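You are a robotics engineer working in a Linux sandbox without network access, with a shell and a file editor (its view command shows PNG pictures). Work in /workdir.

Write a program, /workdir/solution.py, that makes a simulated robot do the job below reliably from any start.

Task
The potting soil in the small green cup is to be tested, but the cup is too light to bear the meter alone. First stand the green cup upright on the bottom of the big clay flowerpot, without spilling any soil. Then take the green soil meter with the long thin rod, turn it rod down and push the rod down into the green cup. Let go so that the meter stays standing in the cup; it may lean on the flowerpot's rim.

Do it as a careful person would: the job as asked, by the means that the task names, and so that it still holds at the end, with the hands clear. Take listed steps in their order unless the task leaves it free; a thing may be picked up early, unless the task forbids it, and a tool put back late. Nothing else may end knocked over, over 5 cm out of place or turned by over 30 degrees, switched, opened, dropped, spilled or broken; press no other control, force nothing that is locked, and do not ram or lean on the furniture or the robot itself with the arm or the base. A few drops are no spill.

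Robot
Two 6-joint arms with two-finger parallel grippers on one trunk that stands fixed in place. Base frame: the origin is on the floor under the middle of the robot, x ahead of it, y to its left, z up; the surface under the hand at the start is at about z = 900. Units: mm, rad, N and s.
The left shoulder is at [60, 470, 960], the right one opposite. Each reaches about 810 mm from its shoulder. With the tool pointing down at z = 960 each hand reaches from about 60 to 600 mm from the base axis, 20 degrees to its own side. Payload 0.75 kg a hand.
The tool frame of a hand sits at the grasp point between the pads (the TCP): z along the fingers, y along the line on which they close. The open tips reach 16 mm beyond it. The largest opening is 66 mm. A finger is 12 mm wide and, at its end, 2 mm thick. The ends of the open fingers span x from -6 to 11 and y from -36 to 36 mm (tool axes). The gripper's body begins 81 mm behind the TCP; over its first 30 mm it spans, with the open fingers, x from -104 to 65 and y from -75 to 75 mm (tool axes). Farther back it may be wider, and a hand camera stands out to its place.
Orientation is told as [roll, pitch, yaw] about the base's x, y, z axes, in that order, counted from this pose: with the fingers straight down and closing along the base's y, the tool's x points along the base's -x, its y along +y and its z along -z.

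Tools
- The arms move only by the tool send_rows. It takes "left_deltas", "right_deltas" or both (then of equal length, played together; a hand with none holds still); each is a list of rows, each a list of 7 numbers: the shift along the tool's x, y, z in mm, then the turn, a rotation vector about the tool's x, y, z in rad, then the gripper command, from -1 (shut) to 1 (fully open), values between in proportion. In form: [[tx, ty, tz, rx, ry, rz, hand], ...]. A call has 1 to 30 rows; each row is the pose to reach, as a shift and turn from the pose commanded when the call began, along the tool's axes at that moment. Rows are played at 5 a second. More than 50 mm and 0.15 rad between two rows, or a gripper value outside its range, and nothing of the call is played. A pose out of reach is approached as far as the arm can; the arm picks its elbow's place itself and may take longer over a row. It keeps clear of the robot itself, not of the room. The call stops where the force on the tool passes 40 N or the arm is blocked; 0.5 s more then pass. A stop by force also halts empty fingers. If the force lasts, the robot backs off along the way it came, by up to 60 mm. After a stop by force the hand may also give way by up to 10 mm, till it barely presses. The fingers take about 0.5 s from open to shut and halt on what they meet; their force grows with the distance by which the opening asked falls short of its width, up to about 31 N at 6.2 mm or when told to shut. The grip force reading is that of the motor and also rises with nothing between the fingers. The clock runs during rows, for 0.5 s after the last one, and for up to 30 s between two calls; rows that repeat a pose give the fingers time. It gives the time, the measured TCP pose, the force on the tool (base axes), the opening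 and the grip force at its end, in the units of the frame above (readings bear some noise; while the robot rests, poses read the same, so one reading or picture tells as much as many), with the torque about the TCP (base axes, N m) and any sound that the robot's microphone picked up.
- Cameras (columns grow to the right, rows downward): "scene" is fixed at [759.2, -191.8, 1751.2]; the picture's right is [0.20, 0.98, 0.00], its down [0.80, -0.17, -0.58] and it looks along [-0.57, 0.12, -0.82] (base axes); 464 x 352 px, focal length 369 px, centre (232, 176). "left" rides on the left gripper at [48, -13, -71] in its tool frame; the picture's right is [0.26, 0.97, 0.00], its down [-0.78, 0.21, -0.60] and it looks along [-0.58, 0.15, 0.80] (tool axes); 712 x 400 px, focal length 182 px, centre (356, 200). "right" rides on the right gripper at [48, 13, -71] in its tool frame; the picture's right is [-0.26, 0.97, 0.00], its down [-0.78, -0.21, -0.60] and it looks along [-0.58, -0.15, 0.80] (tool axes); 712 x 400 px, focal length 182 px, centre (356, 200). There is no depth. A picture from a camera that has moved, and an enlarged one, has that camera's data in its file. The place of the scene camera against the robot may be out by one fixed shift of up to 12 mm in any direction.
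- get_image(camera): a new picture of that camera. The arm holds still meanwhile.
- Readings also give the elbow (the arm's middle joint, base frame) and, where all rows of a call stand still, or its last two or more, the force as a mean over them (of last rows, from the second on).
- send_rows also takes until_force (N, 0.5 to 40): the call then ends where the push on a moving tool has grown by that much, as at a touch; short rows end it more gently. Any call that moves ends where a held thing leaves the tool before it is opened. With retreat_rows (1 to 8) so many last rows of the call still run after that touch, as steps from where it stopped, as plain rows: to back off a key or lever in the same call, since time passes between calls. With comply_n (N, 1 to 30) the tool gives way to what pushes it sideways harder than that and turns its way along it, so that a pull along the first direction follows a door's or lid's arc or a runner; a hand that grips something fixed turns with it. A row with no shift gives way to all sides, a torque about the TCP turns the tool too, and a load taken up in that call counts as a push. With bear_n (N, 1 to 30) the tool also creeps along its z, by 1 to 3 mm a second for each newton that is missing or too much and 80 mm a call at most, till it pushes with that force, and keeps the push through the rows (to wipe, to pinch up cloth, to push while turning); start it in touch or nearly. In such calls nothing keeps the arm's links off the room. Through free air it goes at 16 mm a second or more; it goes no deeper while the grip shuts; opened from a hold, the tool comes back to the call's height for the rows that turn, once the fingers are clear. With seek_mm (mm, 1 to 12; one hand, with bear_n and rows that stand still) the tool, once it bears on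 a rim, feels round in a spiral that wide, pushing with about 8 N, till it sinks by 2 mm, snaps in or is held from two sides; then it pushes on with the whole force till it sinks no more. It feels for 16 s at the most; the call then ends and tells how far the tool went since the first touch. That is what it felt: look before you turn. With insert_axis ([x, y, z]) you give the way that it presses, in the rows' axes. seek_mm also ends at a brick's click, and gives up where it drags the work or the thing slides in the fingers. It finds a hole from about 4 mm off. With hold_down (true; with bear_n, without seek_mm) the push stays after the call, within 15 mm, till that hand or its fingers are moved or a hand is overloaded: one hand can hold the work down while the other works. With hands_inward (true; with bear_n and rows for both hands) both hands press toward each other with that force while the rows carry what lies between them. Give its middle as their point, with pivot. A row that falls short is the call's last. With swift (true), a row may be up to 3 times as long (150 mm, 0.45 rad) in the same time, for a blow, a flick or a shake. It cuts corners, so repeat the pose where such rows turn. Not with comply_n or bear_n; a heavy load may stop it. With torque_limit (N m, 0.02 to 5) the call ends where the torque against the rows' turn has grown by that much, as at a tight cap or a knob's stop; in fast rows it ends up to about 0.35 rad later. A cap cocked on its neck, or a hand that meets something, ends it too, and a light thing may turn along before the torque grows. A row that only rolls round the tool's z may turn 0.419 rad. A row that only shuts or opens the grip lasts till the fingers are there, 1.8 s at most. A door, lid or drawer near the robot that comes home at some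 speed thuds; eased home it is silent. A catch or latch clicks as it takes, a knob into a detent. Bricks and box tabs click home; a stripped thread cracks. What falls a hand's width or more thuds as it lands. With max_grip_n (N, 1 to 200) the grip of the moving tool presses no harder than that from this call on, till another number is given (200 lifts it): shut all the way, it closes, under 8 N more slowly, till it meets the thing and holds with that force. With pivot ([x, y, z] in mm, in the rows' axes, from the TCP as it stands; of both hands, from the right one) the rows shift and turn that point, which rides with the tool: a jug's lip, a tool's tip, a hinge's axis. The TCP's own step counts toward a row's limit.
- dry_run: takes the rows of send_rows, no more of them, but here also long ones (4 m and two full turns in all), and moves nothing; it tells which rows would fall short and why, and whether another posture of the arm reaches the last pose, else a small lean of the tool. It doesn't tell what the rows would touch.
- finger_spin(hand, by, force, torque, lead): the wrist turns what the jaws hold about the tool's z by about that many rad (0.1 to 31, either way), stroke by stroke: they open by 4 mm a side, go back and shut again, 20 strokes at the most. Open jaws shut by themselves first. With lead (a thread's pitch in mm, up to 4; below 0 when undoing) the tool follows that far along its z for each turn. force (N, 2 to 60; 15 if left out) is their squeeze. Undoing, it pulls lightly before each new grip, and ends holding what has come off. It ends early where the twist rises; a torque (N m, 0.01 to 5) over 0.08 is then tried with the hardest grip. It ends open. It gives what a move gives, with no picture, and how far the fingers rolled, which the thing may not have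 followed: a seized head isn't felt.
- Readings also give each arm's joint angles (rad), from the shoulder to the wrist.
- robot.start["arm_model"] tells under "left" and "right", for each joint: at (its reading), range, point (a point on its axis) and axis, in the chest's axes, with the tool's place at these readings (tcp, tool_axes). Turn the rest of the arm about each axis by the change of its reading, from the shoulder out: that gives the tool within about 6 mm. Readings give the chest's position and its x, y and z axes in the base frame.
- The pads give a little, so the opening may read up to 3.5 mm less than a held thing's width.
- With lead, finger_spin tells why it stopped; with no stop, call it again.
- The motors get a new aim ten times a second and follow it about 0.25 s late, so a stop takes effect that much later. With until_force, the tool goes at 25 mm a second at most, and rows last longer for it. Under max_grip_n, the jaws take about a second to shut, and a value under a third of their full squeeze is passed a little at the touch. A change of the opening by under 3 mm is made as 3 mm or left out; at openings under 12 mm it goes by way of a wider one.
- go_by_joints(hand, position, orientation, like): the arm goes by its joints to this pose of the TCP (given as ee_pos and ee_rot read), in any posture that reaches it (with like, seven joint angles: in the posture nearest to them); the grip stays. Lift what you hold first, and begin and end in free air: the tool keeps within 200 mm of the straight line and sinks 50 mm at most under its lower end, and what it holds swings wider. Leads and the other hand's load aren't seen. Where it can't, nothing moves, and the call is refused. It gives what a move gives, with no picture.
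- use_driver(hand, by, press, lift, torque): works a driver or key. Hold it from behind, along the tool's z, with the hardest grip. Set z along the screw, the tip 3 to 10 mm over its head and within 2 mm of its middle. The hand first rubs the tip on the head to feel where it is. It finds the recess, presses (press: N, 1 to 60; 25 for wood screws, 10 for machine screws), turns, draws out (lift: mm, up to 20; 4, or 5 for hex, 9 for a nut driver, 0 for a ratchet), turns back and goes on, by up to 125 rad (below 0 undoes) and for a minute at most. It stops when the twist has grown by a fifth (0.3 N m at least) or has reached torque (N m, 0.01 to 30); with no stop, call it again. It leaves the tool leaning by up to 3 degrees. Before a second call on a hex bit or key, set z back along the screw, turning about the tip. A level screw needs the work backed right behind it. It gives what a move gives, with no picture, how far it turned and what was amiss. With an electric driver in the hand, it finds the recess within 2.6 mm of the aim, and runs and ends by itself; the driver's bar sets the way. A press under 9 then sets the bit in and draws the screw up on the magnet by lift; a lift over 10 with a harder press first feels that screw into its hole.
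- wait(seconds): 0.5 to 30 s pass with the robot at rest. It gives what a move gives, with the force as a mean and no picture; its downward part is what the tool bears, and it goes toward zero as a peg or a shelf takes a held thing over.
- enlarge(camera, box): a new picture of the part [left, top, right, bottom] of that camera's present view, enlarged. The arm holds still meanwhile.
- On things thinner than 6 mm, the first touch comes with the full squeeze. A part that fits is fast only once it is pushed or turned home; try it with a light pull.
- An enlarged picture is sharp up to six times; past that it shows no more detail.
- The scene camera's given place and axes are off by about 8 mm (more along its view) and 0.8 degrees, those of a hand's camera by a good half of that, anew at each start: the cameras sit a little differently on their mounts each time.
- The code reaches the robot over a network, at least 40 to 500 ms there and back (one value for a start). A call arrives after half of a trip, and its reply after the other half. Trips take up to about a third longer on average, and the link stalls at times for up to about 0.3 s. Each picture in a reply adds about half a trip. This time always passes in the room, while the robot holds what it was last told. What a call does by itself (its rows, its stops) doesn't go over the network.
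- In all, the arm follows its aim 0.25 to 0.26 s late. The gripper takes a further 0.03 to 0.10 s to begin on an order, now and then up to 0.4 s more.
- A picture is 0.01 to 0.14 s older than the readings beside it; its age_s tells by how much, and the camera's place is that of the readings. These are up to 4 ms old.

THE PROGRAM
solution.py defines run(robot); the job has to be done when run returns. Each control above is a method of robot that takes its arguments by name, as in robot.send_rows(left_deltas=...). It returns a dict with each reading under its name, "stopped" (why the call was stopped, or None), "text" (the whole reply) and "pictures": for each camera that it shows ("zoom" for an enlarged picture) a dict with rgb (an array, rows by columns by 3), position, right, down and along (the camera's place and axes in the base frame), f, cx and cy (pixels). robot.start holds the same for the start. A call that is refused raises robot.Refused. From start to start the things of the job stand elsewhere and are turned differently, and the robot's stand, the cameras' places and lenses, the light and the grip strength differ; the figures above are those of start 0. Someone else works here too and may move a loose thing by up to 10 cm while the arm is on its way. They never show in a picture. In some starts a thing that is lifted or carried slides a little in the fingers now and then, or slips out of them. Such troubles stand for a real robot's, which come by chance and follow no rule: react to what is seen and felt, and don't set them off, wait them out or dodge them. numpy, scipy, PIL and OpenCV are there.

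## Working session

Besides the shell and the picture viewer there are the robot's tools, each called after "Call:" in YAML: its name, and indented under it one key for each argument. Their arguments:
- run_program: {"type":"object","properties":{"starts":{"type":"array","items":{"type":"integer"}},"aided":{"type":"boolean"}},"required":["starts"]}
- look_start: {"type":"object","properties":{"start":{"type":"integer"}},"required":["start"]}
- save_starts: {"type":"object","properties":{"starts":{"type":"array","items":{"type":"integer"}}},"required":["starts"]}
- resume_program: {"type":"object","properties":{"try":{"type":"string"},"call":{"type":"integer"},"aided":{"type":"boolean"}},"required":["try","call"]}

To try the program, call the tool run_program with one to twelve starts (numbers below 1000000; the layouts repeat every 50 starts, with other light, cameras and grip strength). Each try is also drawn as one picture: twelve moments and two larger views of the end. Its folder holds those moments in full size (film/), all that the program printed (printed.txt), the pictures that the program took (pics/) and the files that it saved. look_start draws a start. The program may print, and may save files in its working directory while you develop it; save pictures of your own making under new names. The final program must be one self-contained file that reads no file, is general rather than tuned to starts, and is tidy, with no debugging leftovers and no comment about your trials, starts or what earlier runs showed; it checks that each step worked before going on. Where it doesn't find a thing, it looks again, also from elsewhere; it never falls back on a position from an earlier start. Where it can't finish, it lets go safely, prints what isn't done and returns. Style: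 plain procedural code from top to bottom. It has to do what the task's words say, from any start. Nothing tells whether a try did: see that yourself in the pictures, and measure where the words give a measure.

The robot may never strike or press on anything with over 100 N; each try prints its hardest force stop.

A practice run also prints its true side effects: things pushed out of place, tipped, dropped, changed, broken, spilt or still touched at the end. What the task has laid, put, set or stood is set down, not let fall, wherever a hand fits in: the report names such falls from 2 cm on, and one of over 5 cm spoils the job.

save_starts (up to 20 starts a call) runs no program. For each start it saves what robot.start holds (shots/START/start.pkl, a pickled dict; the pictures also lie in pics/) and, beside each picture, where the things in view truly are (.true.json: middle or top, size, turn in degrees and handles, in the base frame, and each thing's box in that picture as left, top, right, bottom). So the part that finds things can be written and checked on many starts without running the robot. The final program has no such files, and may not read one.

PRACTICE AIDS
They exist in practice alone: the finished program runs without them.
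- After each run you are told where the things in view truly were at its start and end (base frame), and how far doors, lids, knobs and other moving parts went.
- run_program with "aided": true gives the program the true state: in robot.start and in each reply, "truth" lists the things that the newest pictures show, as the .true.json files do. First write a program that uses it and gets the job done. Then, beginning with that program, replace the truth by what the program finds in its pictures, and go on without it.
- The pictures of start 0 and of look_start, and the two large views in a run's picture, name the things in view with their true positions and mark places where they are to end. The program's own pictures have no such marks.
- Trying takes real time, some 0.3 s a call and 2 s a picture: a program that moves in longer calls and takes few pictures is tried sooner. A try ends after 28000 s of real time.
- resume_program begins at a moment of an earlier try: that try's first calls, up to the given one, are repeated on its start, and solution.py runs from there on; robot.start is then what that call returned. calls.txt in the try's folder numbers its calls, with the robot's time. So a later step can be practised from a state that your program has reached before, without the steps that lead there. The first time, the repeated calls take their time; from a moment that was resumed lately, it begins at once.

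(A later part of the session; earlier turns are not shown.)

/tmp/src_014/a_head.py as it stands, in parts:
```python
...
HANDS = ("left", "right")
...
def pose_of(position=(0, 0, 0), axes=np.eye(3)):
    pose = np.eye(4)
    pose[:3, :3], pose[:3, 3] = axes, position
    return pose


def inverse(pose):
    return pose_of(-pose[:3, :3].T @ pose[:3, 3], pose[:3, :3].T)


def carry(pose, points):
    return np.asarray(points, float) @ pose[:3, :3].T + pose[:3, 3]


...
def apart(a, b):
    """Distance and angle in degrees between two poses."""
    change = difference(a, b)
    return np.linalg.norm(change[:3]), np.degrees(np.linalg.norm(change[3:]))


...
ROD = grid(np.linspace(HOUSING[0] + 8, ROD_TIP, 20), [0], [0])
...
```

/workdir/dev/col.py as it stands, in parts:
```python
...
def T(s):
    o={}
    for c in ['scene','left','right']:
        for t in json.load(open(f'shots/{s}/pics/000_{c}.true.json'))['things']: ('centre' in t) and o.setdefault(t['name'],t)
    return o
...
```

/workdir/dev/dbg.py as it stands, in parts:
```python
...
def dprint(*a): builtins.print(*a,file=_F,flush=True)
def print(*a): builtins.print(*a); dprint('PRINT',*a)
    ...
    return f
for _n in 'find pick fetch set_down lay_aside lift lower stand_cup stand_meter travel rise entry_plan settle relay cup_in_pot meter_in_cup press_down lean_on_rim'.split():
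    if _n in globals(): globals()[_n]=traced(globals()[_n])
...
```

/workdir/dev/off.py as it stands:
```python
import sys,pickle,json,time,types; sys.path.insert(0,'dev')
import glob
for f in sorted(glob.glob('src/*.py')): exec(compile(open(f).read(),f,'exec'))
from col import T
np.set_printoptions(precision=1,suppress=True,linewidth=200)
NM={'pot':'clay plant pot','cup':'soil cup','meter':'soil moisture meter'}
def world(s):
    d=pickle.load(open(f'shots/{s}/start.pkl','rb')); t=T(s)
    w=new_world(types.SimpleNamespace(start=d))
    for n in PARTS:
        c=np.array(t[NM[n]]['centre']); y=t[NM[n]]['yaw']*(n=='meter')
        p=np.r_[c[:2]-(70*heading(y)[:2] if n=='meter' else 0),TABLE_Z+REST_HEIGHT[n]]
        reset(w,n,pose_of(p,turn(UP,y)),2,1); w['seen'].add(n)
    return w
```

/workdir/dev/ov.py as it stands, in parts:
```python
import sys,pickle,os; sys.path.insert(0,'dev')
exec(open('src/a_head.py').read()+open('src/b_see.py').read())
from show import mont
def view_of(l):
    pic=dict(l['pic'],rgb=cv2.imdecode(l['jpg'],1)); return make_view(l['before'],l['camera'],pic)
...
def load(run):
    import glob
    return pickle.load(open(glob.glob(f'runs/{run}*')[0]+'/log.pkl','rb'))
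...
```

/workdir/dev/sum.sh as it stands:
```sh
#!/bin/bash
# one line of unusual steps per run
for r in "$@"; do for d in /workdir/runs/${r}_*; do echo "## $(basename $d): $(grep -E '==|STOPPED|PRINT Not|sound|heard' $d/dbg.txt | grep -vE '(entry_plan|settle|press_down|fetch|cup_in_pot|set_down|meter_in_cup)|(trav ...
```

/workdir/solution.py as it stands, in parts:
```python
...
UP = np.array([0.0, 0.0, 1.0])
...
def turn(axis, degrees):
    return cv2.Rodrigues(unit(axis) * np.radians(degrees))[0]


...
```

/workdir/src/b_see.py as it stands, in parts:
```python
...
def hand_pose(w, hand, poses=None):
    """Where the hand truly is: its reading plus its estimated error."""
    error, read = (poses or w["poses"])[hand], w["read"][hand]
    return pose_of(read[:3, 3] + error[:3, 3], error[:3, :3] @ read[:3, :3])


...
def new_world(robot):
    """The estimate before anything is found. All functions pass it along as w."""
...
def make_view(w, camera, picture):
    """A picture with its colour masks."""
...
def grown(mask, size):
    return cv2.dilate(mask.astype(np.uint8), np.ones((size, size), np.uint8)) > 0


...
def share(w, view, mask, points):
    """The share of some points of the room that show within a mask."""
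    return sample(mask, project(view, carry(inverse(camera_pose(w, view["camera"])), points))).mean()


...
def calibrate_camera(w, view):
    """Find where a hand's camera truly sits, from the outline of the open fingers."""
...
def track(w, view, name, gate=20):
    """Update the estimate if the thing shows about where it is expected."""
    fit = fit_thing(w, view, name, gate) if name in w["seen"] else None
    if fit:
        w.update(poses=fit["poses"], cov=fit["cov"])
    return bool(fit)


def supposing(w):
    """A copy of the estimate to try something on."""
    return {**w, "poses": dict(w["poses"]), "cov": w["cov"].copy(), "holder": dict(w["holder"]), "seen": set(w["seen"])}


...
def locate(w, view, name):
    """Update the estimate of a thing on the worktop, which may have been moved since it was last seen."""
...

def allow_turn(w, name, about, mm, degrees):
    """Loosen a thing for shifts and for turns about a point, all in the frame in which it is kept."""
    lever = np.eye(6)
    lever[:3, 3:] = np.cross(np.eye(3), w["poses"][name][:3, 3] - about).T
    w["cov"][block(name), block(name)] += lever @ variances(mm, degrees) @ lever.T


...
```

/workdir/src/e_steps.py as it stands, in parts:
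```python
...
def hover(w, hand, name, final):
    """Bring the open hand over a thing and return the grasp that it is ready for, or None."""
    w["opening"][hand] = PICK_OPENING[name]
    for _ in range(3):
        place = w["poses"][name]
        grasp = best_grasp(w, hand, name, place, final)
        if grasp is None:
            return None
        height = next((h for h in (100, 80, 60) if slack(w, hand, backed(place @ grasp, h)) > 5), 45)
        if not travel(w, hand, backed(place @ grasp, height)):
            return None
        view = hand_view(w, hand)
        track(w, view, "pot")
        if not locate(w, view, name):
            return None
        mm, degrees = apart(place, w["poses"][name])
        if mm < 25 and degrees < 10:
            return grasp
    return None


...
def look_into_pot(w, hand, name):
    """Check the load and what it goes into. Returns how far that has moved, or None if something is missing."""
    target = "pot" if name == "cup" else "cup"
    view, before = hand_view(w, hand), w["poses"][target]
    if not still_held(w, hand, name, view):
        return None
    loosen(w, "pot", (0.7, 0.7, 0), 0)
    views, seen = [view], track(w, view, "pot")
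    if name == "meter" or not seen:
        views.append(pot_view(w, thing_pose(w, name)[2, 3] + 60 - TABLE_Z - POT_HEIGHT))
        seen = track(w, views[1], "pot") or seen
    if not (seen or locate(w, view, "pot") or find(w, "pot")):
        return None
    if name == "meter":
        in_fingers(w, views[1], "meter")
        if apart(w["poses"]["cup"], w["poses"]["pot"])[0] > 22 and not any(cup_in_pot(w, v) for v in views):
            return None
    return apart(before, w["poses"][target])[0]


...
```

View /workdir/dev/m.png

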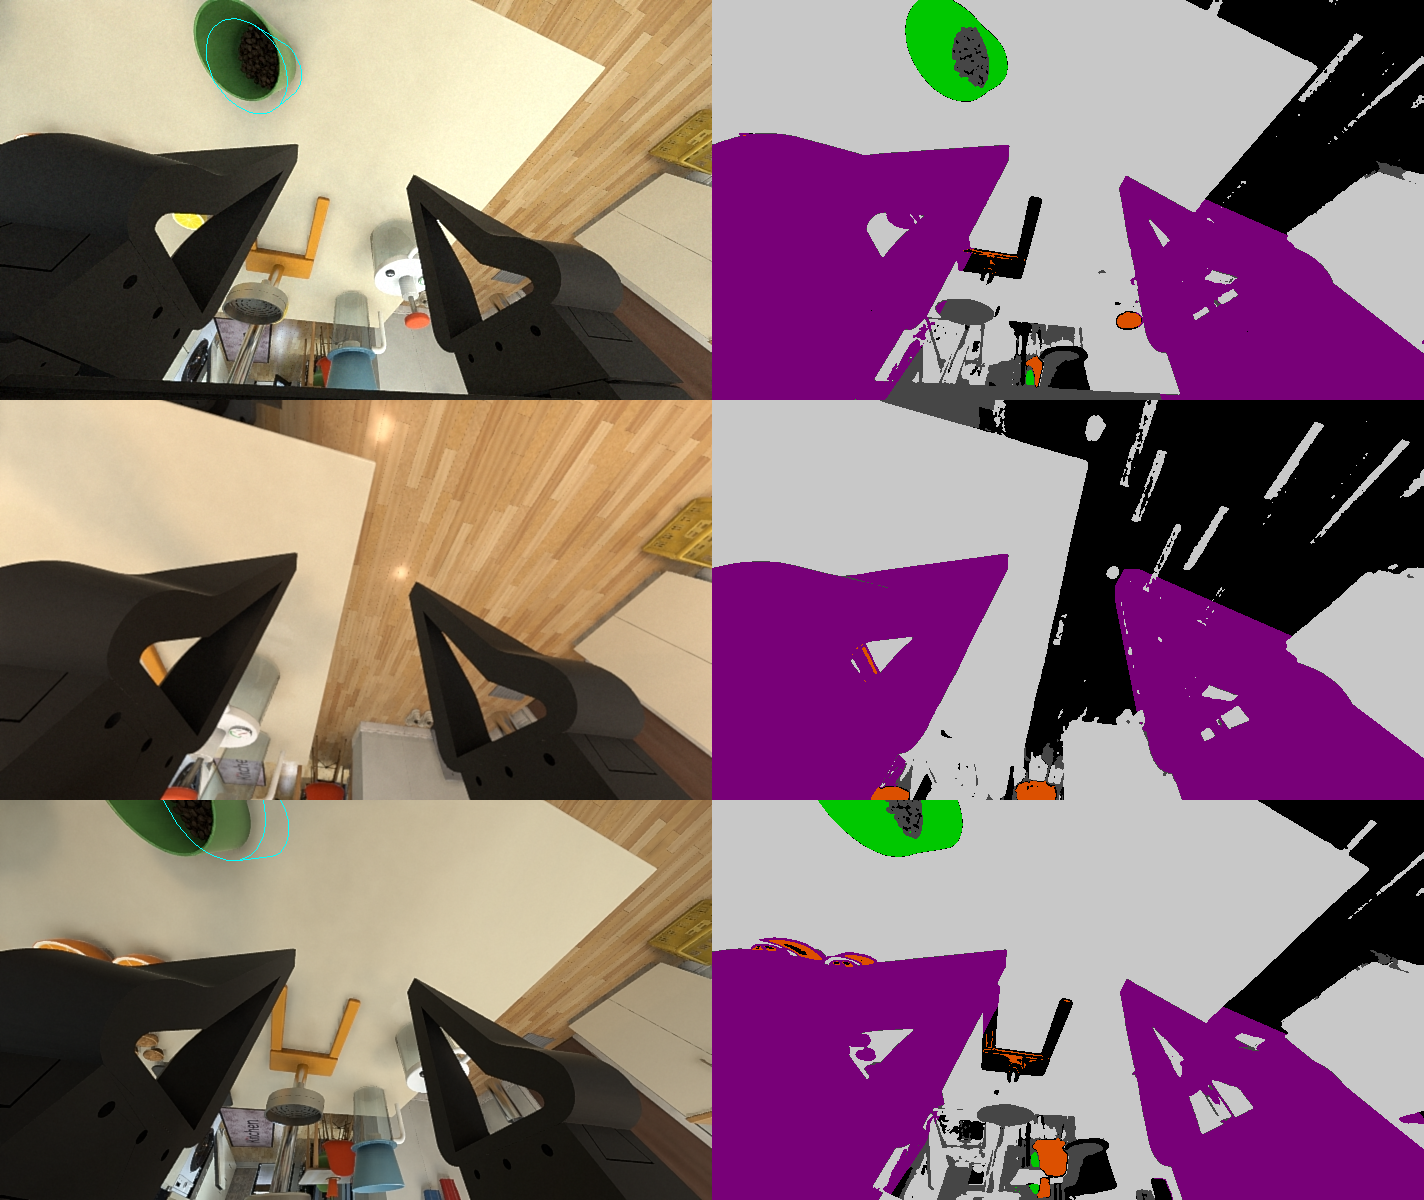

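```bash
cd /workdir && for d in runs/01[0-5]_*; do a=$(grep -E 'left track (NO|ok) +cup' $d/dbg.txt | head -3 | grep -c NO); b=$(grep -B1 -A1 -E '(left|right) in_fingers ok' $d/dbg.txt | grep -cE 'track NO pot'); [ "$a$b" != 00 ] && echo -n "$(basename $d):$a,$b "; done; echo
cat > dev/t13.py <<'EOF'
exec(open('dev/off.py').read())
import os
R=[]
for s in sorted(int(x) for x in os.listdir('shots')):
    d=pickle.load(open(f'shots/{s}/start.pkl','rb')); t=T(s)
    w=new_world(types.SimpleNamespace(start=d)); V={c:make_view(w,c,p) for c,p in d['pictures'].items()}
    cal={h:calibrate_camera(w,V[h]) for h in HANDS}; w0=supposing(w)
    for n in('pot','cup'): locate(w0,V['scene'],n)
    e0=w0['poses']['cup'][:2,3]-t[NM['cup']]['centre'][:2]; got=''
    for name in ('pot','cup'):
        locate(w,V['scene'],name)
        for h in HANDS: got+=h[0] if track(w,V[h],name) else '-'
    R.append((s,e0,w['poses']['cup'][:2,3]-t[NM['cup']]['centre'][:2],got))
E=np.array([r[1] for r in R]); print(E.std(0),np.percentile(np.linalg.norm(E,axis=1),[50,90,97,100]))
print([(r[0],int(np.linalg.norm(r[1])),r[3]) for r in R if 'l' not in r[3] or np.linalg.norm(r[1])>24])
EOF
python3 dev/t13.py
```

```text
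010_start2:0,1 011_start23:0,1 011_start7:0,3 012_start7:0,4 015_start50:1,1 015_start757:0,1 
[10.5  9.1] [12.1 20.4 24.3 35.3]
[(2009, 26, 'lrl-'), (2010, 26, 'lrlr'), (2016, 31, 'lrlr'), (2030, 26, 'lrlr'), (3014, 11, '-r--'), (3031, 8, '-r-r'), (3036, 35, '----'), (4005, 7, '-r--'), (4014, 20, '-r--'), (4031, 17, '-r-r')]
```

Call:
run_program:
  starts: [3036,3014,3028,4034]
  aided: true

```text
start 3036: the program ran to its end; ended at 142 s after 94 calls; force stops 0; side effects: none; picture: runs/022_start3036/film.png
truly, at the start (base frame, mm): soil cup middle [338.0, 280.0, 943.0], turned -43.0 degrees; soil moisture meter middle [344.0, -149.0, 911.0], turned -137.0 degrees; citrus press ram middle [700.0, 430.0, 1191.0], slid to 0.0 (shut 0.0, open 90.0); orange half middle [570.0, 250.0, 918.0], turned -90.0 degrees; coffee mill crank middle [640.0, -468.0, 1109.0], turned to -0.0 degrees (shut 0.0, open 360.0); vacuum jar lid middle [616.0, 691.0, 1011.0], turned to 0.0 degrees (shut 0.0, open 100.0); lever citrus press middle [690.0, 430.0, 1077.0], turned -90.0 degrees; clay plant pot middle [314.0, 101.0, 970.0], turned 133.0 degrees; orange half middle [570.0, 165.0, 918.0], turned -90.0 degrees; sponge middle [500.0, -700.0, 916.0]; vacuum storage jar middle [626.0, 690.0, 951.0], turned -90.0 degrees; lemon half middle [660.0, 250.0, 914.0], turned -90.0 degrees; coffee mill drawer middle [615.0, -410.0, 931.0], slid to 0.0 (shut 0.0, open 75.0); hand coffee mill middle [640.0, -410.0, 986.0], turned -90.0 degrees; washed lettuce heart middle [618.0, -589.0, 921.0], turned -90.0 degrees; lemon half middle [660.0, 165.0, 914.0], turned -90.0 degrees
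truly, at the end (base frame, mm): soil cup middle [314.0, 92.0, 951.0], turned -52.0 degrees; clay pot top [314.0, 101.0, 908.0], turned 133.0 degrees; soil moisture meter middle [319.0, 51.0, 1017.0], turned 102.0 degrees; soil cup top [314.0, 92.0, 912.0], turned -52.0 degrees; coffee mill crank middle [640.0, -468.0, 1109.0], turned to -0.0 degrees (shut 0.0, open 360.0); sponge middle [500.0, -700.0, 916.0]; vacuum release key middle [605.0, 650.0, 1017.0], slid to -0.0 (shut 0.0, open 3.0); coffee mill drawer middle [615.0, -410.0, 931.0], slid to 0.0 (shut 0.0, open 75.0); vacuum pump knob middle [620.0, 690.0, 1077.0], slid to -0.0 (shut 0.0, open 30.0); hand coffee mill middle [640.0, -410.0, 986.0], turned -90.0 degrees; washed lettuce heart middle [618.0, -589.0, 921.0], turned -90.0 degrees; vacuum jar lid middle [616.0, 691.0, 1011.0], turned to 0.0 degrees (shut 0.0, open 100.0); clay plant pot middle [314.0, 101.0, 970.0], turned 133.0 degrees; orange half middle [570.0, 250.0, 918.0], turned -90.0 degrees; washed lettuce heart middle [615.0, -694.0, 917.0], turned -87.0 degrees
truly, parts that move: citrus press ram slides from 0 (shut) to 90 (open) mm: 0 at the start, 0 to 0 on the way, 0 at the end; coffee mill crank turns from 0 (shut) to 360 (open) degrees: -0 at the start, -0 to -0 on the way, -0 at the end; vacuum jar lid turns from 0 (shut) to 100 (open) degrees: 0 at the start, 0 to 0 on the way, 0 at the end; coffee mill drawer slides from 0 (shut) to 75 (open) mm: 0 at the start, 0 to 0 on the way, 0 at the end; vacuum release key slides from 0 (shut) to 3 (open) mm: -0 at the start, -0 to -0 on the way, -0 at the end; vacuum pump knob slides from 0 (shut) to 30 (open) mm: -0 at the start, -0 to -0 on the way, -0 at the end; nut cracker lever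 turns from 0 (shut) to 90 (open) degrees: 0.1 at the start, 0.1 to 0.1 on the way, 0.1 at the end; nut cracker ram slides from 0 (shut) to 47 (open) mm: 0.1 at the start, 0.1 to 0.1 on the way, 0.1 at the end
Done: the cup stands in the flowerpot, and the meter stands in the cup

start 3014: the program ran to its end; ended at 131 s after 72 calls; force stops 0; side effects: none; picture: runs/022_start3014/film.png
truly, at the start (base frame, mm): soil cup middle [436.0, 194.0, 943.0], turned 97.0 degrees; clay pot top [350.0, 10.0, 908.0], turned -90.0 degrees; soil moisture meter middle [356.0, -216.0, 911.0], turned -166.0 degrees; clay plant pot middle [350.0, 10.0, 970.0], turned -90.0 degrees; orange half middle [570.0, -20.0, 918.0], turned -90.0 degrees; vacuum pump knob middle [620.0, 590.0, 1077.0], slid to -0.0 (shut 0.0, open 30.0); orange half middle [570.0, 65.0, 918.0], turned -90.0 degrees; vacuum jar lid middle [616.0, 591.0, 1011.0], turned to 0.0 degrees (shut 0.0, open 100.0); vacuum storage jar middle [626.0, 590.0, 951.0], turned -90.0 degrees; orange half middle [570.0, 150.0, 918.0], turned -90.0 degrees; lemon half middle [660.0, 65.0, 914.0], turned -90.0 degrees
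truly, at the end (base frame, mm): soil cup middle [355.0, 3.0, 951.0], turned 60.0 degrees; clay pot top [350.0, 10.0, 908.0], turned -90.0 degrees; soil moisture meter middle [362.0, -35.0, 1016.0], turned 100.0 degrees; soil cup top [355.0, 3.0, 912.0], turned 60.0 degrees; coffee mill crank middle [640.0, -568.0, 1109.0], turned to -0.0 degrees (shut 0.0, open 360.0); coffee mill drawer middle [615.0, -510.0, 931.0], slid to 0.0 (shut 0.0, open 75.0); hand coffee mill middle [640.0, -510.0, 986.0], turned -90.0 degrees; washed lettuce heart middle [618.0, -689.0, 921.0], turned -90.0 degrees
truly, parts that move: vacuum pump knob slides from 0 (shut) to 30 (open) mm: -0 at the start, -0 to -0 on the way, -0 at the end; vacuum jar lid turns from 0 (shut) to 100 (open) degrees: 0 at the start, 0 to 0 on the way, 0 at the end; coffee mill drawer slides from 0 (shut) to 75 (open) mm: 0 at the start, 0 to 0 on the way, 0 at the end; nut cracker lever turns from 0 (shut) to 90 (open) degrees: 0.1 at the start, 0.1 to 0.1 on the way, 0.1 at the end; vacuum release key slides from 0 (shut) to 3 (open) mm: -0 at the start, -0 to -0 on the way, -0 at the end; citrus press ram slides from 0 (shut) to 90 (open) mm: 0 at the start, 0 to 0 on the way, 0 at the end; citrus press lever turns from 0 (shut) to 95 (open) degrees: 0 at the start, 0 to 0 on the way, 0 at the end; nut cracker ram slides from 0 (shut) to 47 (open) mm: 0.1 at the start, 0.1 to 0.1 on the way, 0.1 at the end
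Done: the cup stands in the flowerpot, and the meter stands in the cup

start 3028: the program ran to its end; ended at 170 s after 90 calls; force stops 0; side effects: none; picture: runs/022_start3028/film.png
truly, at the start (base frame, mm): soil cup middle [283.0, 297.0, 943.0], turned 172.0 degrees; soil moisture meter middle [381.0, -142.0, 911.0], turned -168.0 degrees; soil cup top [283.0, 297.0, 904.0], turned 172.0 degrees; clay plant pot middle [343.0, 77.0, 970.0], turned -33.0 degrees; coffee mill crank middle [640.0, -518.0, 1109.0], turned to -0.0 degrees (shut 0.0, open 360.0); orange half middle [570.0, 200.0, 918.0], turned -90.0 degrees; coffee mill drawer middle [615.0, -460.0, 931.0], slid to 0.0 (shut 0.0, open 75.0); hand coffee mill middle [640.0, -460.0, 986.0], turned -90.0 degrees; orange half middle [570.0, 115.0, 918.0], turned -90.0 degrees; sponge middle [500.0, -750.0, 916.0]; washed lettuce heart middle [618.0, -639.0, 921.0], turned -90.0 degrees; lemon half middle [660.0, 200.0, 914.0], turned -90.0 degrees; orange half middle [570.0, 30.0, 918.0], turned -90.0 degrees
truly, at the end (base frame, mm): soil cup middle [343.0, 69.0, 951.0], turned -172.0 degrees; clay pot top [343.0, 77.0, 908.0], turned -33.0 degrees; soil moisture meter middle [342.0, 31.0, 1016.0], turned 94.0 degrees; soil cup top [343.0, 69.0, 912.0], turned -172.0 degrees; coffee mill crank middle [640.0, -518.0, 1109.0], turned to -0.0 degrees (shut 0.0, open 360.0); vacuum release key middle [605.0, 600.0, 1017.0], slid to -0.0 (shut 0.0, open 3.0); vacuum pump knob middle [620.0, 640.0, 1077.0], slid to -0.0 (shut 0.0, open 30.0); vacuum jar lid middle [616.0, 641.0, 1011.0], turned to 0.0 degrees (shut 0.0, open 100.0); coffee mill drawer middle [615.0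, -460.0, 931.0], slid to 0.0 (shut 0.0, open 75.0); hand coffee mill middle [640.0, -460.0, 986.0], turned -90.0 degrees; sponge middle [500.0, -750.0, 916.0]; washed lettuce heart middle [618.0, -639.0, 921.0], turned -90.0 degrees; vacuum storage jar middle [626.0, 640.0, 951.0], turned -90.0 degrees; clay plant pot middle [343.0, 77.0, 970.0], turned -33.0 degrees; orange half middle [570.0, 200.0, 918.0], turned -90.0 degrees
truly, parts that move: coffee mill crank turns from 0 (shut) to 360 (open) degrees: -0 at the start, -0 to -0 on the way, -0 at the end; coffee mill drawer slides from 0 (shut) to 75 (open) mm: 0 at the start, 0 to 0 on the way, 0 at the end; baking unit top drawer slides from 0 (shut) to 405 (open) mm: 0 at the start, 0 to 0 on the way, 0 at the end; citrus press ram slides from 0 (shut) to 90 (open) mm: 0 at the start, 0 to 0 on the way, 0 at the end; nut cracker ram slides from 0 (shut) to 47 (open) mm: 0.1 at the start, 0.1 to 0.1 on the way, 0.1 at the end; vacuum release key slides from 0 (shut) to 3 (open) mm: -0 at the start, -0 to -0 on the way, -0 at the end; vacuum pump knob slides from 0 (shut) to 30 (open) mm: -0 at the start, -0 to -0 on the way, -0 at the end; vacuum jar lid turns from 0 (shut) to 100 (open) degrees: 0 at the start, 0 to 0 on the way, 0 at the end
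Done: the cup stands in the flowerpot, and the meter stands in the cup

start 4034: the program ran to its end; ended at 120 s after 78 calls; force stops 0; side effects: none; picture: runs/022_start4034/film.png
truly, at the start (base frame, mm): soil cup middle [455.0, 261.0, 943.0], turned -157.0 degrees; soil moisture meter middle [318.0, -217.0, 911.0], turned -96.0 degrees; soil cup top [455.0, 261.0, 904.0], turned -157.0 degrees; clay plant pot middle [350.0, 60.0, 970.0], turned -90.0 degrees; orange half middle [570.0, 200.0, 918.0], turned -90.0 degrees; orange half middle [570.0, 115.0, 918.0], turned -90.0 degrees; orange half middle [570.0, 30.0, 918.0], turned -90.0 degrees; lemon half middle [660.0, 200.0, 914.0], turned -90.0 degrees; lemon half middle [660.0, 115.0, 914.0], turned -90.0 degrees; lever citrus press middle [690.0, 380.0, 1077.0], turned -90.0 degrees; nut cracker ram middle [700.0, -180.0, 1035.0], slid to 0.1 (shut 0.0, open 47.0); lever nut cracker middle [650.0, -180.0, 985.0], turned -90.0 degrees; nut cracker lever middle [694.0, -210.0, 1152.0], turned to 0.1 degrees (shut 0.0, open 90.0)
truly, at the end (base frame, mm): soil cup middle [351.0, 52.0, 951.0], turned 137.0 degrees; clay pot top [350.0, 60.0, 908.0], turned -90.0 degrees; soil moisture meter middle [356.0, 16.0, 1016.0], turned 102.0 degrees; soil cup top [351.0, 52.0, 912.0], turned 137.0 degrees; coffee mill crank middle [640.0, -518.0, 1109.0], turned to -0.0 degrees (shut 0.0, open 360.0); vacuum release key middle [605.0, 600.0, 1017.0], slid to -0.0 (shut 0.0, open 3.0); vacuum pump knob middle [620.0, 640.0, 1077.0], slid to -0.0 (shut 0.0, open 30.0); coffee mill drawer middle [615.0, -460.0, 931.0], slid to 0.0 (shut 0.0, open 75.0); vacuum jar lid middle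 [616.0, 641.0, 1011.0], turned to 0.0 degrees (shut 0.0, open 100.0); hand coffee mill middle [640.0, -460.0, 986.0], turned -90.0 degrees; sponge middle [500.0, -750.0, 916.0]; washed lettuce heart middle [618.0, -639.0, 921.0], turned -90.0 degrees; vacuum storage jar middle [626.0, 640.0, 951.0], turned -90.0 degrees
truly, parts that move: nut cracker ram slides from 0 (shut) to 47 (open) mm: 0.1 at the start, 0.1 to 0.1 on the way, 0.1 at the end; nut cracker lever turns from 0 (shut) to 90 (open) degrees: 0.1 at the start, 0.1 to 0.1 on the way, 0.1 at the end; coffee mill drawer slides from 0 (shut) to 75 (open) mm: 0 at the start, 0 to 0 on the way, 0 at the end; citrus press lever turns from 0 (shut) to 95 (open) degrees: 0 at the start, 0 to 0 on the way, 0 at the end; vacuum release key slides from 0 (shut) to 3 (open) mm: -0 at the start, -0 to -0 on the way, -0 at the end; vacuum pump knob slides from 0 (shut) to 30 (open) mm: -0 at the start, -0 to -0 on the way, -0 at the end; vacuum jar lid turns from 0 (shut) to 100 (open) degrees: 0 at the start, 0 to 0 on the way, 0 at the end; citrus press ram slides from 0 (shut) to 90 (open) mm: 0 at the start, 0 to 0 on the way, 0 at the end
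Done: the cup stands in the flowerpot, and the meter stands in the cup
```

```bash
cd /workdir && dev/sum.sh 022 | grep '##' | cut -c1-300; grep -E 'track|in_fingers|== (pick|stand|lower)' runs/022_start3036/dbg.txt | sed 's/ tilt [0-9.]*//; s/ inhand.*depth [0-9.]*//; s/ tip \[[^]]*\]//' | cut -c1-150 | head -48; grep -E 'track.*meter|== pick' runs/022_start3028/dbg.txt | sed 's/ err.*//' | cut -c1-130 | head -12
```

```text
## 022_start3014: 29 stand_cup left:True;70 stand_meter right:True;
## 022_start3028: 18] STOPPED stopped in row 11 (left hand): the held thing left the tool;18] heard thud;18 travel left:False;18 lower left cup:False;18 stand_cup left:False;49 stand_cup left:True;88 stand_meter right:True;
## 022_start3036: 22 lift left cup:False;22 pick left cup:False;50 stand_cup left:True;92 stand_meter right:True;
## 022_start4034: 29 stand_cup left:True;38 pick right meter:False;76 stand_meter right:True;
   [0] scene track ok pot [298.6 126.1 970. ] true [314.0, 101.0, 970.0] t0
   [0] left track NO pot
   [0] right track NO pot
   [0] scene track ok cup [320.9 310.9 942.5] true [338.0, 280.0, 943.0] t0
   [0] left track NO cup
   [0] right track NO cup
   [1] scene track ok meter [ 330.1 -123.3  911. ] true [344.0, -149.0, 911.0] t0
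   [2] scene track ok pot [300.8 123.8 970. ] true [314.0, 101.0, 970.0] t0
   [3] scene track NO cup
   [4] scene track ok cup [324.2 303.8 942.4] true [338.0, 280.0, 943.0] t0
   [6] left track ok pot [299.8 113.9 970. ] true [314.0, 101.0, 970.0] t0 err [-0.5  3.4  5.6] [ 4.  -2.9 -1.5]
   [6] left track ok cup [332.7 290.4 942.5] true [338.0, 280.0, 943.0] t0 err [-1.8  5.2  0.4] [ 3.1 -2.3  0.9]
   [8] left track ok cup [332.9 290.1 942.5] true [338.0, 280.0, 943.0] t0 err [-2.5  6.5 -1.3] [ 2.7 -2.4  0.8]
   [10] left track ok cup [333.2 290.1 942.5] true [338.0, 280.0, 943.0] t0 err [-2.5  6.7 -1.6] [ 2.7 -2.4  0.7]
   [13] left in_fingers ok cup [334.4 292.3 942.1] true [339.0, 282.0, 943.0] t0 err [-2.5  6.7 -1.6] [ 2.7 -2.4  0.7]
   [15] left in_fingers ok cup [331.7 292.6 959.7] true [336.0, 282.0, 960.0] t1 err [-2.5  6.7 -1.6] [ 2.7 -2.4  0.7]
   [17] left in_fingers ok cup [336.  289.7 951. ] true [341.0, 279.0, 951.0] t1 err [-2.5  6.7 -1.6] [ 2.7 -2.4  0.7]
[22 t25] == pick left cup -> False
   [24] scene track ok pot [307.2 111.5 970. ] true [314.0, 101.0, 970.0] t0
   [25] scene track NO cup
   [26] scene track ok cup [335.1 289.1 942.5] true [342.0, 279.0, 943.0] t0
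   [28] left track ok pot [305.9 112.2 970. ] true [314.0, 101.0, 970.0] t0 err [-2.3  7.   2.3] [ 3.3 -2.1  1.1]
   [28] left track ok cup [335.3 289.3 942.7] true [342.0, 279.0, 943.0] t0 err [-3.   7.7  0.8] [ 3.  -2.1  1.2]
   [30] left track ok cup [335.3 289.3 942.7] true [342.0, 279.0, 943.0] t0 err [-3.1  8.5 -1.1] [ 2.8 -2.5  1.2]
   [32] left track ok cup [335.4 289.4 942.7] true [342.0, 279.0, 943.0] t0 err [-3.1  8.4 -0.8] [ 2.9 -2.4  1.1]
   [35] left in_fingers ok cup [336.9 289.8 942.4] true [343.0, 279.0, 943.0] t0 err [-3.1  8.4 -0.8] [ 2.9 -2.4  1.1]
   [37] left in_fingers ok cup [334.8 291.1 970.3] true [341.0, 281.0, 971.0] t2 err [-3.1  8.4 -0.8] [ 2.9 -2.4  1.1]
   [39] left in_fingers ok cup [ 333.4  291.3 1124.6] true [340.0, 280.0, 1126.0] t3 err [-3.1  8.4 -0.8] [ 2.9 -2.4  1.1]
[39 t45] == pick left cup -> True
   [41] left in_fingers ok cup [ 298.5  107.8 1113. ] true [305.0, 90.0, 1113.0] t6 err [-3.1  8.4 -0.8] [ 2.9 -2.4  1.1]
   [41] left track ok pot [305.8 112.6 969.8] true [314.0, 101.0, 970.0] t0 err [-8.   2.1 -3.1] [ 2.2 -3.5  1. ]
   [43] left in_fingers ok cup [ 304.6  102.5 1037.5] true [315.0, 92.0, 1039.0] t5 err [-8.   2.1 -3.1] [ 2.2 -3.5  1. ]
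   [43] left track ok pot [305.7 112.3 969.8] true [314.0, 101.0, 970.0] t0 err [-8.5  4.4 -3.5] [ 1.5 -4.7  0.9]
   [45] left in_fingers ok cup [306.2 107.9 971. ] true [317.0, 97.0, 971.0] t6 err [-8.5  4.4 -3.5] [ 1.5 -4.7  0.9]
   [45] left track ok pot [305.7 112.2 969.8] true [314.0, 101.0, 970.0] t0 err [-7.9  5.  -3.9] [ 1.7 -4.   1. ]
   [47] left in_fingers ok cup [303.6 104.  950. ] true [314.0, 92.0, 951.0] t0 err [-7.9  5.  -3.9] [ 1.7 -4.   1. ]
   [47] left track ok pot [306.  111.5 969.8] true [314.0, 101.0, 970.0] t0 err [-8.5  6.9 -5.6] [ 0.8 -3.7  1. ]
[47 t58] == lower left cup -> True
   [50] left track ok pot [305.9 111.7 969.8] true [314.0, 101.0, 970.0] t0 err [-8.3  5.2 -3.9] [ 0.6 -4.3  1. ]
   [50] left track ok cup [304.9 106.4 951.8] true [314.0, 92.0, 951.0] t0 err [-7.8  7.6 -4.1] [ 0.6 -4.2  1. ]
[50 t63] == stand_cup left -> True
   [53] scene track ok pot [306.1 114.3 969.7] true [314.0, 101.0, 970.0] t0
   [54] scene track ok cup [306.1 107.3 950.5] true [314.0, 92.0, 951.0] t0
   [54] scene track ok pot [306.2 116.2 969.7] true [314.0, 101.0, 970.0] t0
   [54] scene track NO meter
   [55] scene track ok meter [ 335.9 -135.2  911. ] true [344.0, -149.0, 911.0] t0
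   [58] right track ok pot [306.7 114.4 969.7] true [314.0, 101.0, 970.0] t0 err [-3.9 13.3  0.1] [-0.2  0.4 -0.9]
   [58] right track ok meter [ 337.1 -137.1  911. ] true [344.0, -149.0, 911.0] t0 err [-6.1 13.1  1.3] [-0.5 -0.3 -1.4]
   [1] scene track ok meter [ 371.7 -153.9  911. ] tilt 90.0 true [381.0, -142.0, 911.0] t0 tip [ 263.7 -175.   911. ]
[17 t27] == pick left cup -> True
[38 t61] == pick left cup -> True
   [52] scene track ok meter [ 374.  -147.1  909.5] tilt 90.7 true [381.0, -142.0, 911.0] t0 tip [ 265.9 -167.3  910.7]
   [53] scene track ok meter [ 372.7 -146.6  911. ] tilt 90.0 true [381.0, -142.0, 911.0] t0 tip [ 264.7 -167.7  911. ]
   [56] right track ok meter [ 375.3 -145.1  911.1] tilt 90.0 true [381.0, -142.0, 911.0] t0 tip [ 267.4 -166.5  911.2]
   [58] right track ok meter [ 375.1 -144.6  911.1] tilt 90.0 true [381.0, -142.0, 911.0] t0 tip [ 267.2 -165.8  911.2]
   [60] right track ok meter [ 375.1 -144.5  911.1] tilt 90.0 true [381.0, -142.0, 911.0] t0 tip [ 267.2 -165.5  911.1]
[67 t116] == pick right meter -> True
   [87] scene track ok meter [ 343.3   24.5 1010.8] tilt 20.9 true [342.0, 30.0, 1016.0] t111 tip [340.4  63.6 908. ]
   [88] right track ok meter [ 339.7   26.8 1016.2] tilt 19.8 true [342.0, 30.0, 1016.0] t111 tip [338.7  63.9 912.7]
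```

```bash
cd /workdir && sed -n '/\[12\]/,/\[28\]/p' runs/022_start3028/dbg.txt | grep -v 'entry_plan\|rise' | sed 's/ err.*//' | cut -c1-200; sed -n 17,20p runs/022_start3028/calls.txt | cut -c1-300; grep -h -B3 'left the tool' runs/0[012]*/dbg.txt | grep -c 'left the tool'; for f in $(grep -l 'left the tool' runs/0[012]*/dbg.txt); do echo $f $(grep -A1 'left the tool' $f | sed 's/.*in row/row/; s/: the held.*//; s/ F .*//' | cut -c1-70); done
```

```text
[12]   fingers 0 [311.  267.7 978.8] F [ 4.9 -5.5 13.3] w 2.2 q [-39  83  99   0  74  81]
   [13] left in_fingers ok cup [283.2 291.1 942.8] tilt 1.1 true [286.0, 298.0, 943.0] t1 inhand [  6.  -32.5  80.3] ax [  0.4  -1.9 -57.3] depth 15.9
[14]   at l [ 310.   268.7 1008.6] F [ -1.    0.  -10.7] w 2.2 q [-39  83  94   0  82  81]
   [15] left in_fingers ok cup [281.2 292.9 973.7] tilt 2.8 true [284.0, 299.0, 974.0] t3 inhand [  6.  -31.7  80.7] ax [  0.4  -2.6 -57.2] depth 15.9
[16]   at l [ 306.4  271.  1157.9] F [ -2.6   2.9 -11.8] w 2.2 q [-39  85  67   0 106  81]
   [17] left in_fingers ok cup [ 280.2  293.2 1119.8] tilt 2.5 true [284.0, 300.0, 1120.0] t3 inhand [  5.9 -31.6  80.8] ax [  0.5  -2.7 -57.2] depth 15.9
[17 t27] == lift left cup -> True
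[17 t27] == pick left cup -> True
[17 t27] == fetch cup -> None
   [18] STOPPED stopped in row 11 (left hand): the held thing left the tool; the commanded pose is now the measured one
   [18] heard thud
[18]   at l [ 320.5  206.3 1187.4] F [1.4 0.3 0.1] w 0.0 q [-46  77  53   2 106  24]
[18 t32] == travel left -> False
[18 t32] == lower left cup -> False
[18 t32] == stand_cup left -> False
   [19] left in_fingers NO cup
   [20] left in_fingers NO cup
[21]   fingers 30.0 [ 320.4  206.3 1187.4] F [ 0.8  1.3 -0.4] w 29.9 q [-46  77  53   2 106  24]
   [22] scene track ok pot [337.6  68.3 969.8] tilt 0.2 true [343.0, 77.0, 970.0] t0
[22 t35] == find pot -> True
   [23] scene track NO cup
[23 t35] == cup_in_pot  -> False
   [24] scene track NO cup
   [24] scene track ok cup [347.2 227.3 942.6] tilt 0.0 true [351.0, 235.0, 943.0] t0
[24 t35] == find cup -> True
[25]   at l [ 352.8  267.8 1074.1] F [ 13.2 -10.8   6.3] w 29.9 q [-33  81  79  -2  89 -33]
[25 t42] == travel left -> True
   [26] left track ok pot [337.7  68.3 969.7] tilt 0.2 true [343.0, 77.0, 970.0] t0
   [26] left track ok cup [346.8 226.9 942.8] tilt 0.0 true [351.0, 235.0, 943.0] t0
[27]   at l [ 352.5  268.3 1021.6] F [13.5 -8.4  3.7] w 29.9 q [-33  82  90  -2  78 -34]
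   [28] left track ok cup [346.9 226.8 942.8] tilt 0.0 true [351.0, 235.0, 943.0] t0
17 27.5 s get_image
18 31.9 s send_rows
19 32.4 s get_image
20 33.1 s get_image
10
runs/009_start0/dbg.txt row 11 (left hand) [18 t32] == travel left -> False
runs/011_start15/dbg.txt row 4 (left hand) [43] lifted [ 334.4 215.3 1050.2]
runs/012_start15/dbg.txt row 11 (right hand) [102] heard thud
runs/012_start32/dbg.txt row 7 (left hand) [16] lifted [ 373.4 316.3 1094.3]
runs/013_start17/dbg.txt row 7 (right hand) [45] lifted [ 388.3 -211. 963.6] -- row 7 (right hand) [62] lifted [ 390.7 -215.6 962.1]
runs/013_start20/dbg.txt row 5 (right hand) [45] lifted [ 308.4 -224.5 1003.5]
runs/014_start29/dbg.txt row 6 (right hand) [47] lifted [ 453.7 -152.4 1023.8]
runs/015_start454/dbg.txt row 9 (left hand) [17] at l [ 332.5 277.3 1113. ]
runs/022_start3028/dbg.txt row 11 (left hand) [18] heard thud
```

View /workdir/runs/022_start3028/film.png

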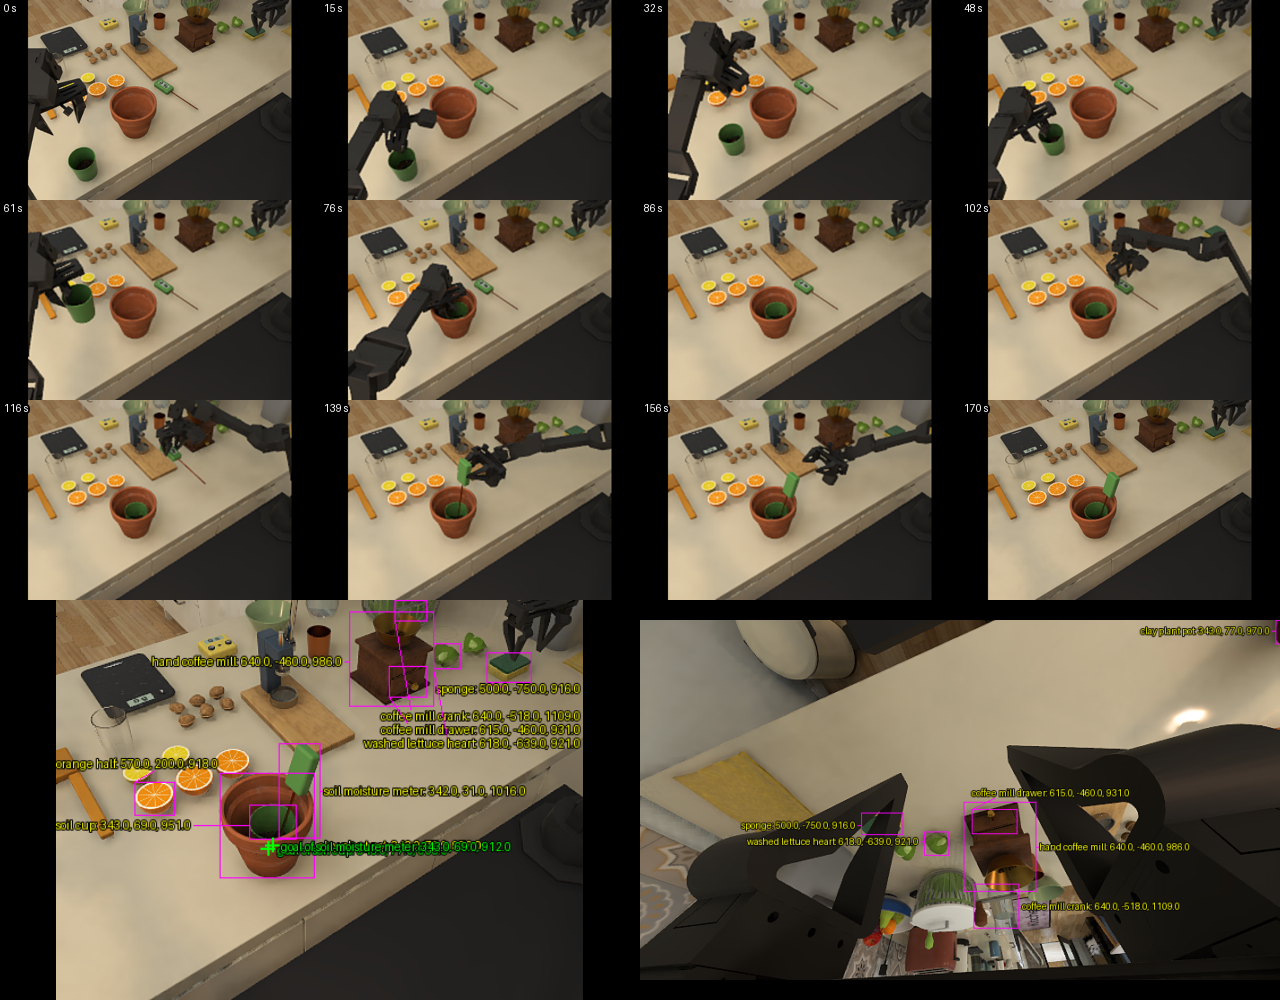

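```bash
cd /workdir && cat > dev/t10.py <<'EOF'
exec(open('dev/off.py').read())
import ov
rows=[]
for d in sorted(glob.glob('runs/0[12]*_*')):
    try: L=pickle.load(open(d+'/log.pkl','rb'))
    except Exception: continue
    for l in L:
        w=l.get('after')
        if not w or l['camera']=='scene' or 'meter' not in w['seen'] or w['holder'].get('meter'): continue
        p=w['poses']['meter']; h=inverse(p)@hand_pose(w,l['camera'])
        if abs(p[2,3]-911)>5 or not 45<np.linalg.norm(h[:3,3])<135 or h[0,0]>-.7 or abs(h[1,3])>30 or apart(l['before']['poses']['meter'],p)[0]>25: continue
        v=ov.view_of(l); m=grown(v['rod'],5); a=share(w,v,m,carry(p,ROD))
        v['rod']=m; fake=[share(w,v,m,carry(p@pose_of((0,y,0)),ROD)) for y in(-25,25)]
        rows.append((d[5:],l['n'],int(np.linalg.norm(h[:3,3])),float(a),float(max(fake))))
a=np.array([r[3:] for r in rows]); np.set_printoptions(precision=2); print(len(a),np.percentile(a[:,0],[0,2,5,25,50]),np.percentile(a[:,1],[50,90,95,99,100]))
print(sorted(rows,key=lambda r:r[3])[:5],sorted(rows,key=lambda r:-r[4])[:3])
EOF
python3 dev/t10.py
```

```text
131 [0.75 0.85 0.95 0.95 1.  ] [0.   0.   0.   0.18 0.25]
[('013_start17', 71, 121, 0.75, 0.0), ('013_start17', 73, 49, 0.75, 0.0), ('012_start32', 52, 116, 0.85, 0.0), ('012_start32', 54, 57, 0.85, 0.0), ('013_start17', 37, 87, 0.9, 0.0)] [('015_start50', 47, 70, 1.0, 0.25), ('015_start50', 45, 112, 1.0, 0.2), ('014_start35', 45, 65, 0.95, 0.15)]
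```

```bash
cd /workdir && python3 - <<'EOF'
def sub(f,a,b):
    s=open(f).read(); assert s.count(a)==1,(f,a,s.count(a)); open(f,'w').write(s.replace(a,b))
B='src/b_see.py'; E='src/e_steps.py'
sub(B,'def allow_turn(','''def rod_in_sight(w, view):
    """Whether the rod shows at the end of the housing where it is expected. If not, the estimate is turned round."""
    if share(w, view, grown(view["rod"], 5), carry(w["poses"]["meter"], ROD)) > 0.4:
        return True
    w["poses"]["meter"] = w["poses"]["meter"] @ pose_of(axes=turn(UP, 180))
    return False


def allow_turn(''')
sub(E,'''        if mm < 25 and degrees < 10:
            return grasp''','''        if mm < 25 and degrees < 10 and (name == "cup" or not final or rod_in_sight(w, view)):
            return grasp''')
sub(E,'''    views, seen = [view], track(w, view, "pot")
''','''    views, seen = [view], track(w, view, "pot") or name == "cup" and locate(w, view, "pot")
''')
EOF
sed -i "s/press_down lean_on_rim'/press_down lean_on_rim rod_in_sight'/" dev/dbg.py; sed -i 's/lean_on_rim|lift/lean_on_rim|rod_in_sight|lift/' dev/sum.sh; ./build.sh; cat >> solution.py <<'EOF'
_fl=find
def find(w,name):
    r=_fl(w,name)
    if name=='meter' and r and not w.get('flipped'):
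        w['flipped']=1; w["poses"]["meter"] = w["poses"]["meter"] @ pose_of(axes=turn(UP, 180)); dprint('== FLIPPED')
    return r
EOF
```

```text
1308 solution.py
```

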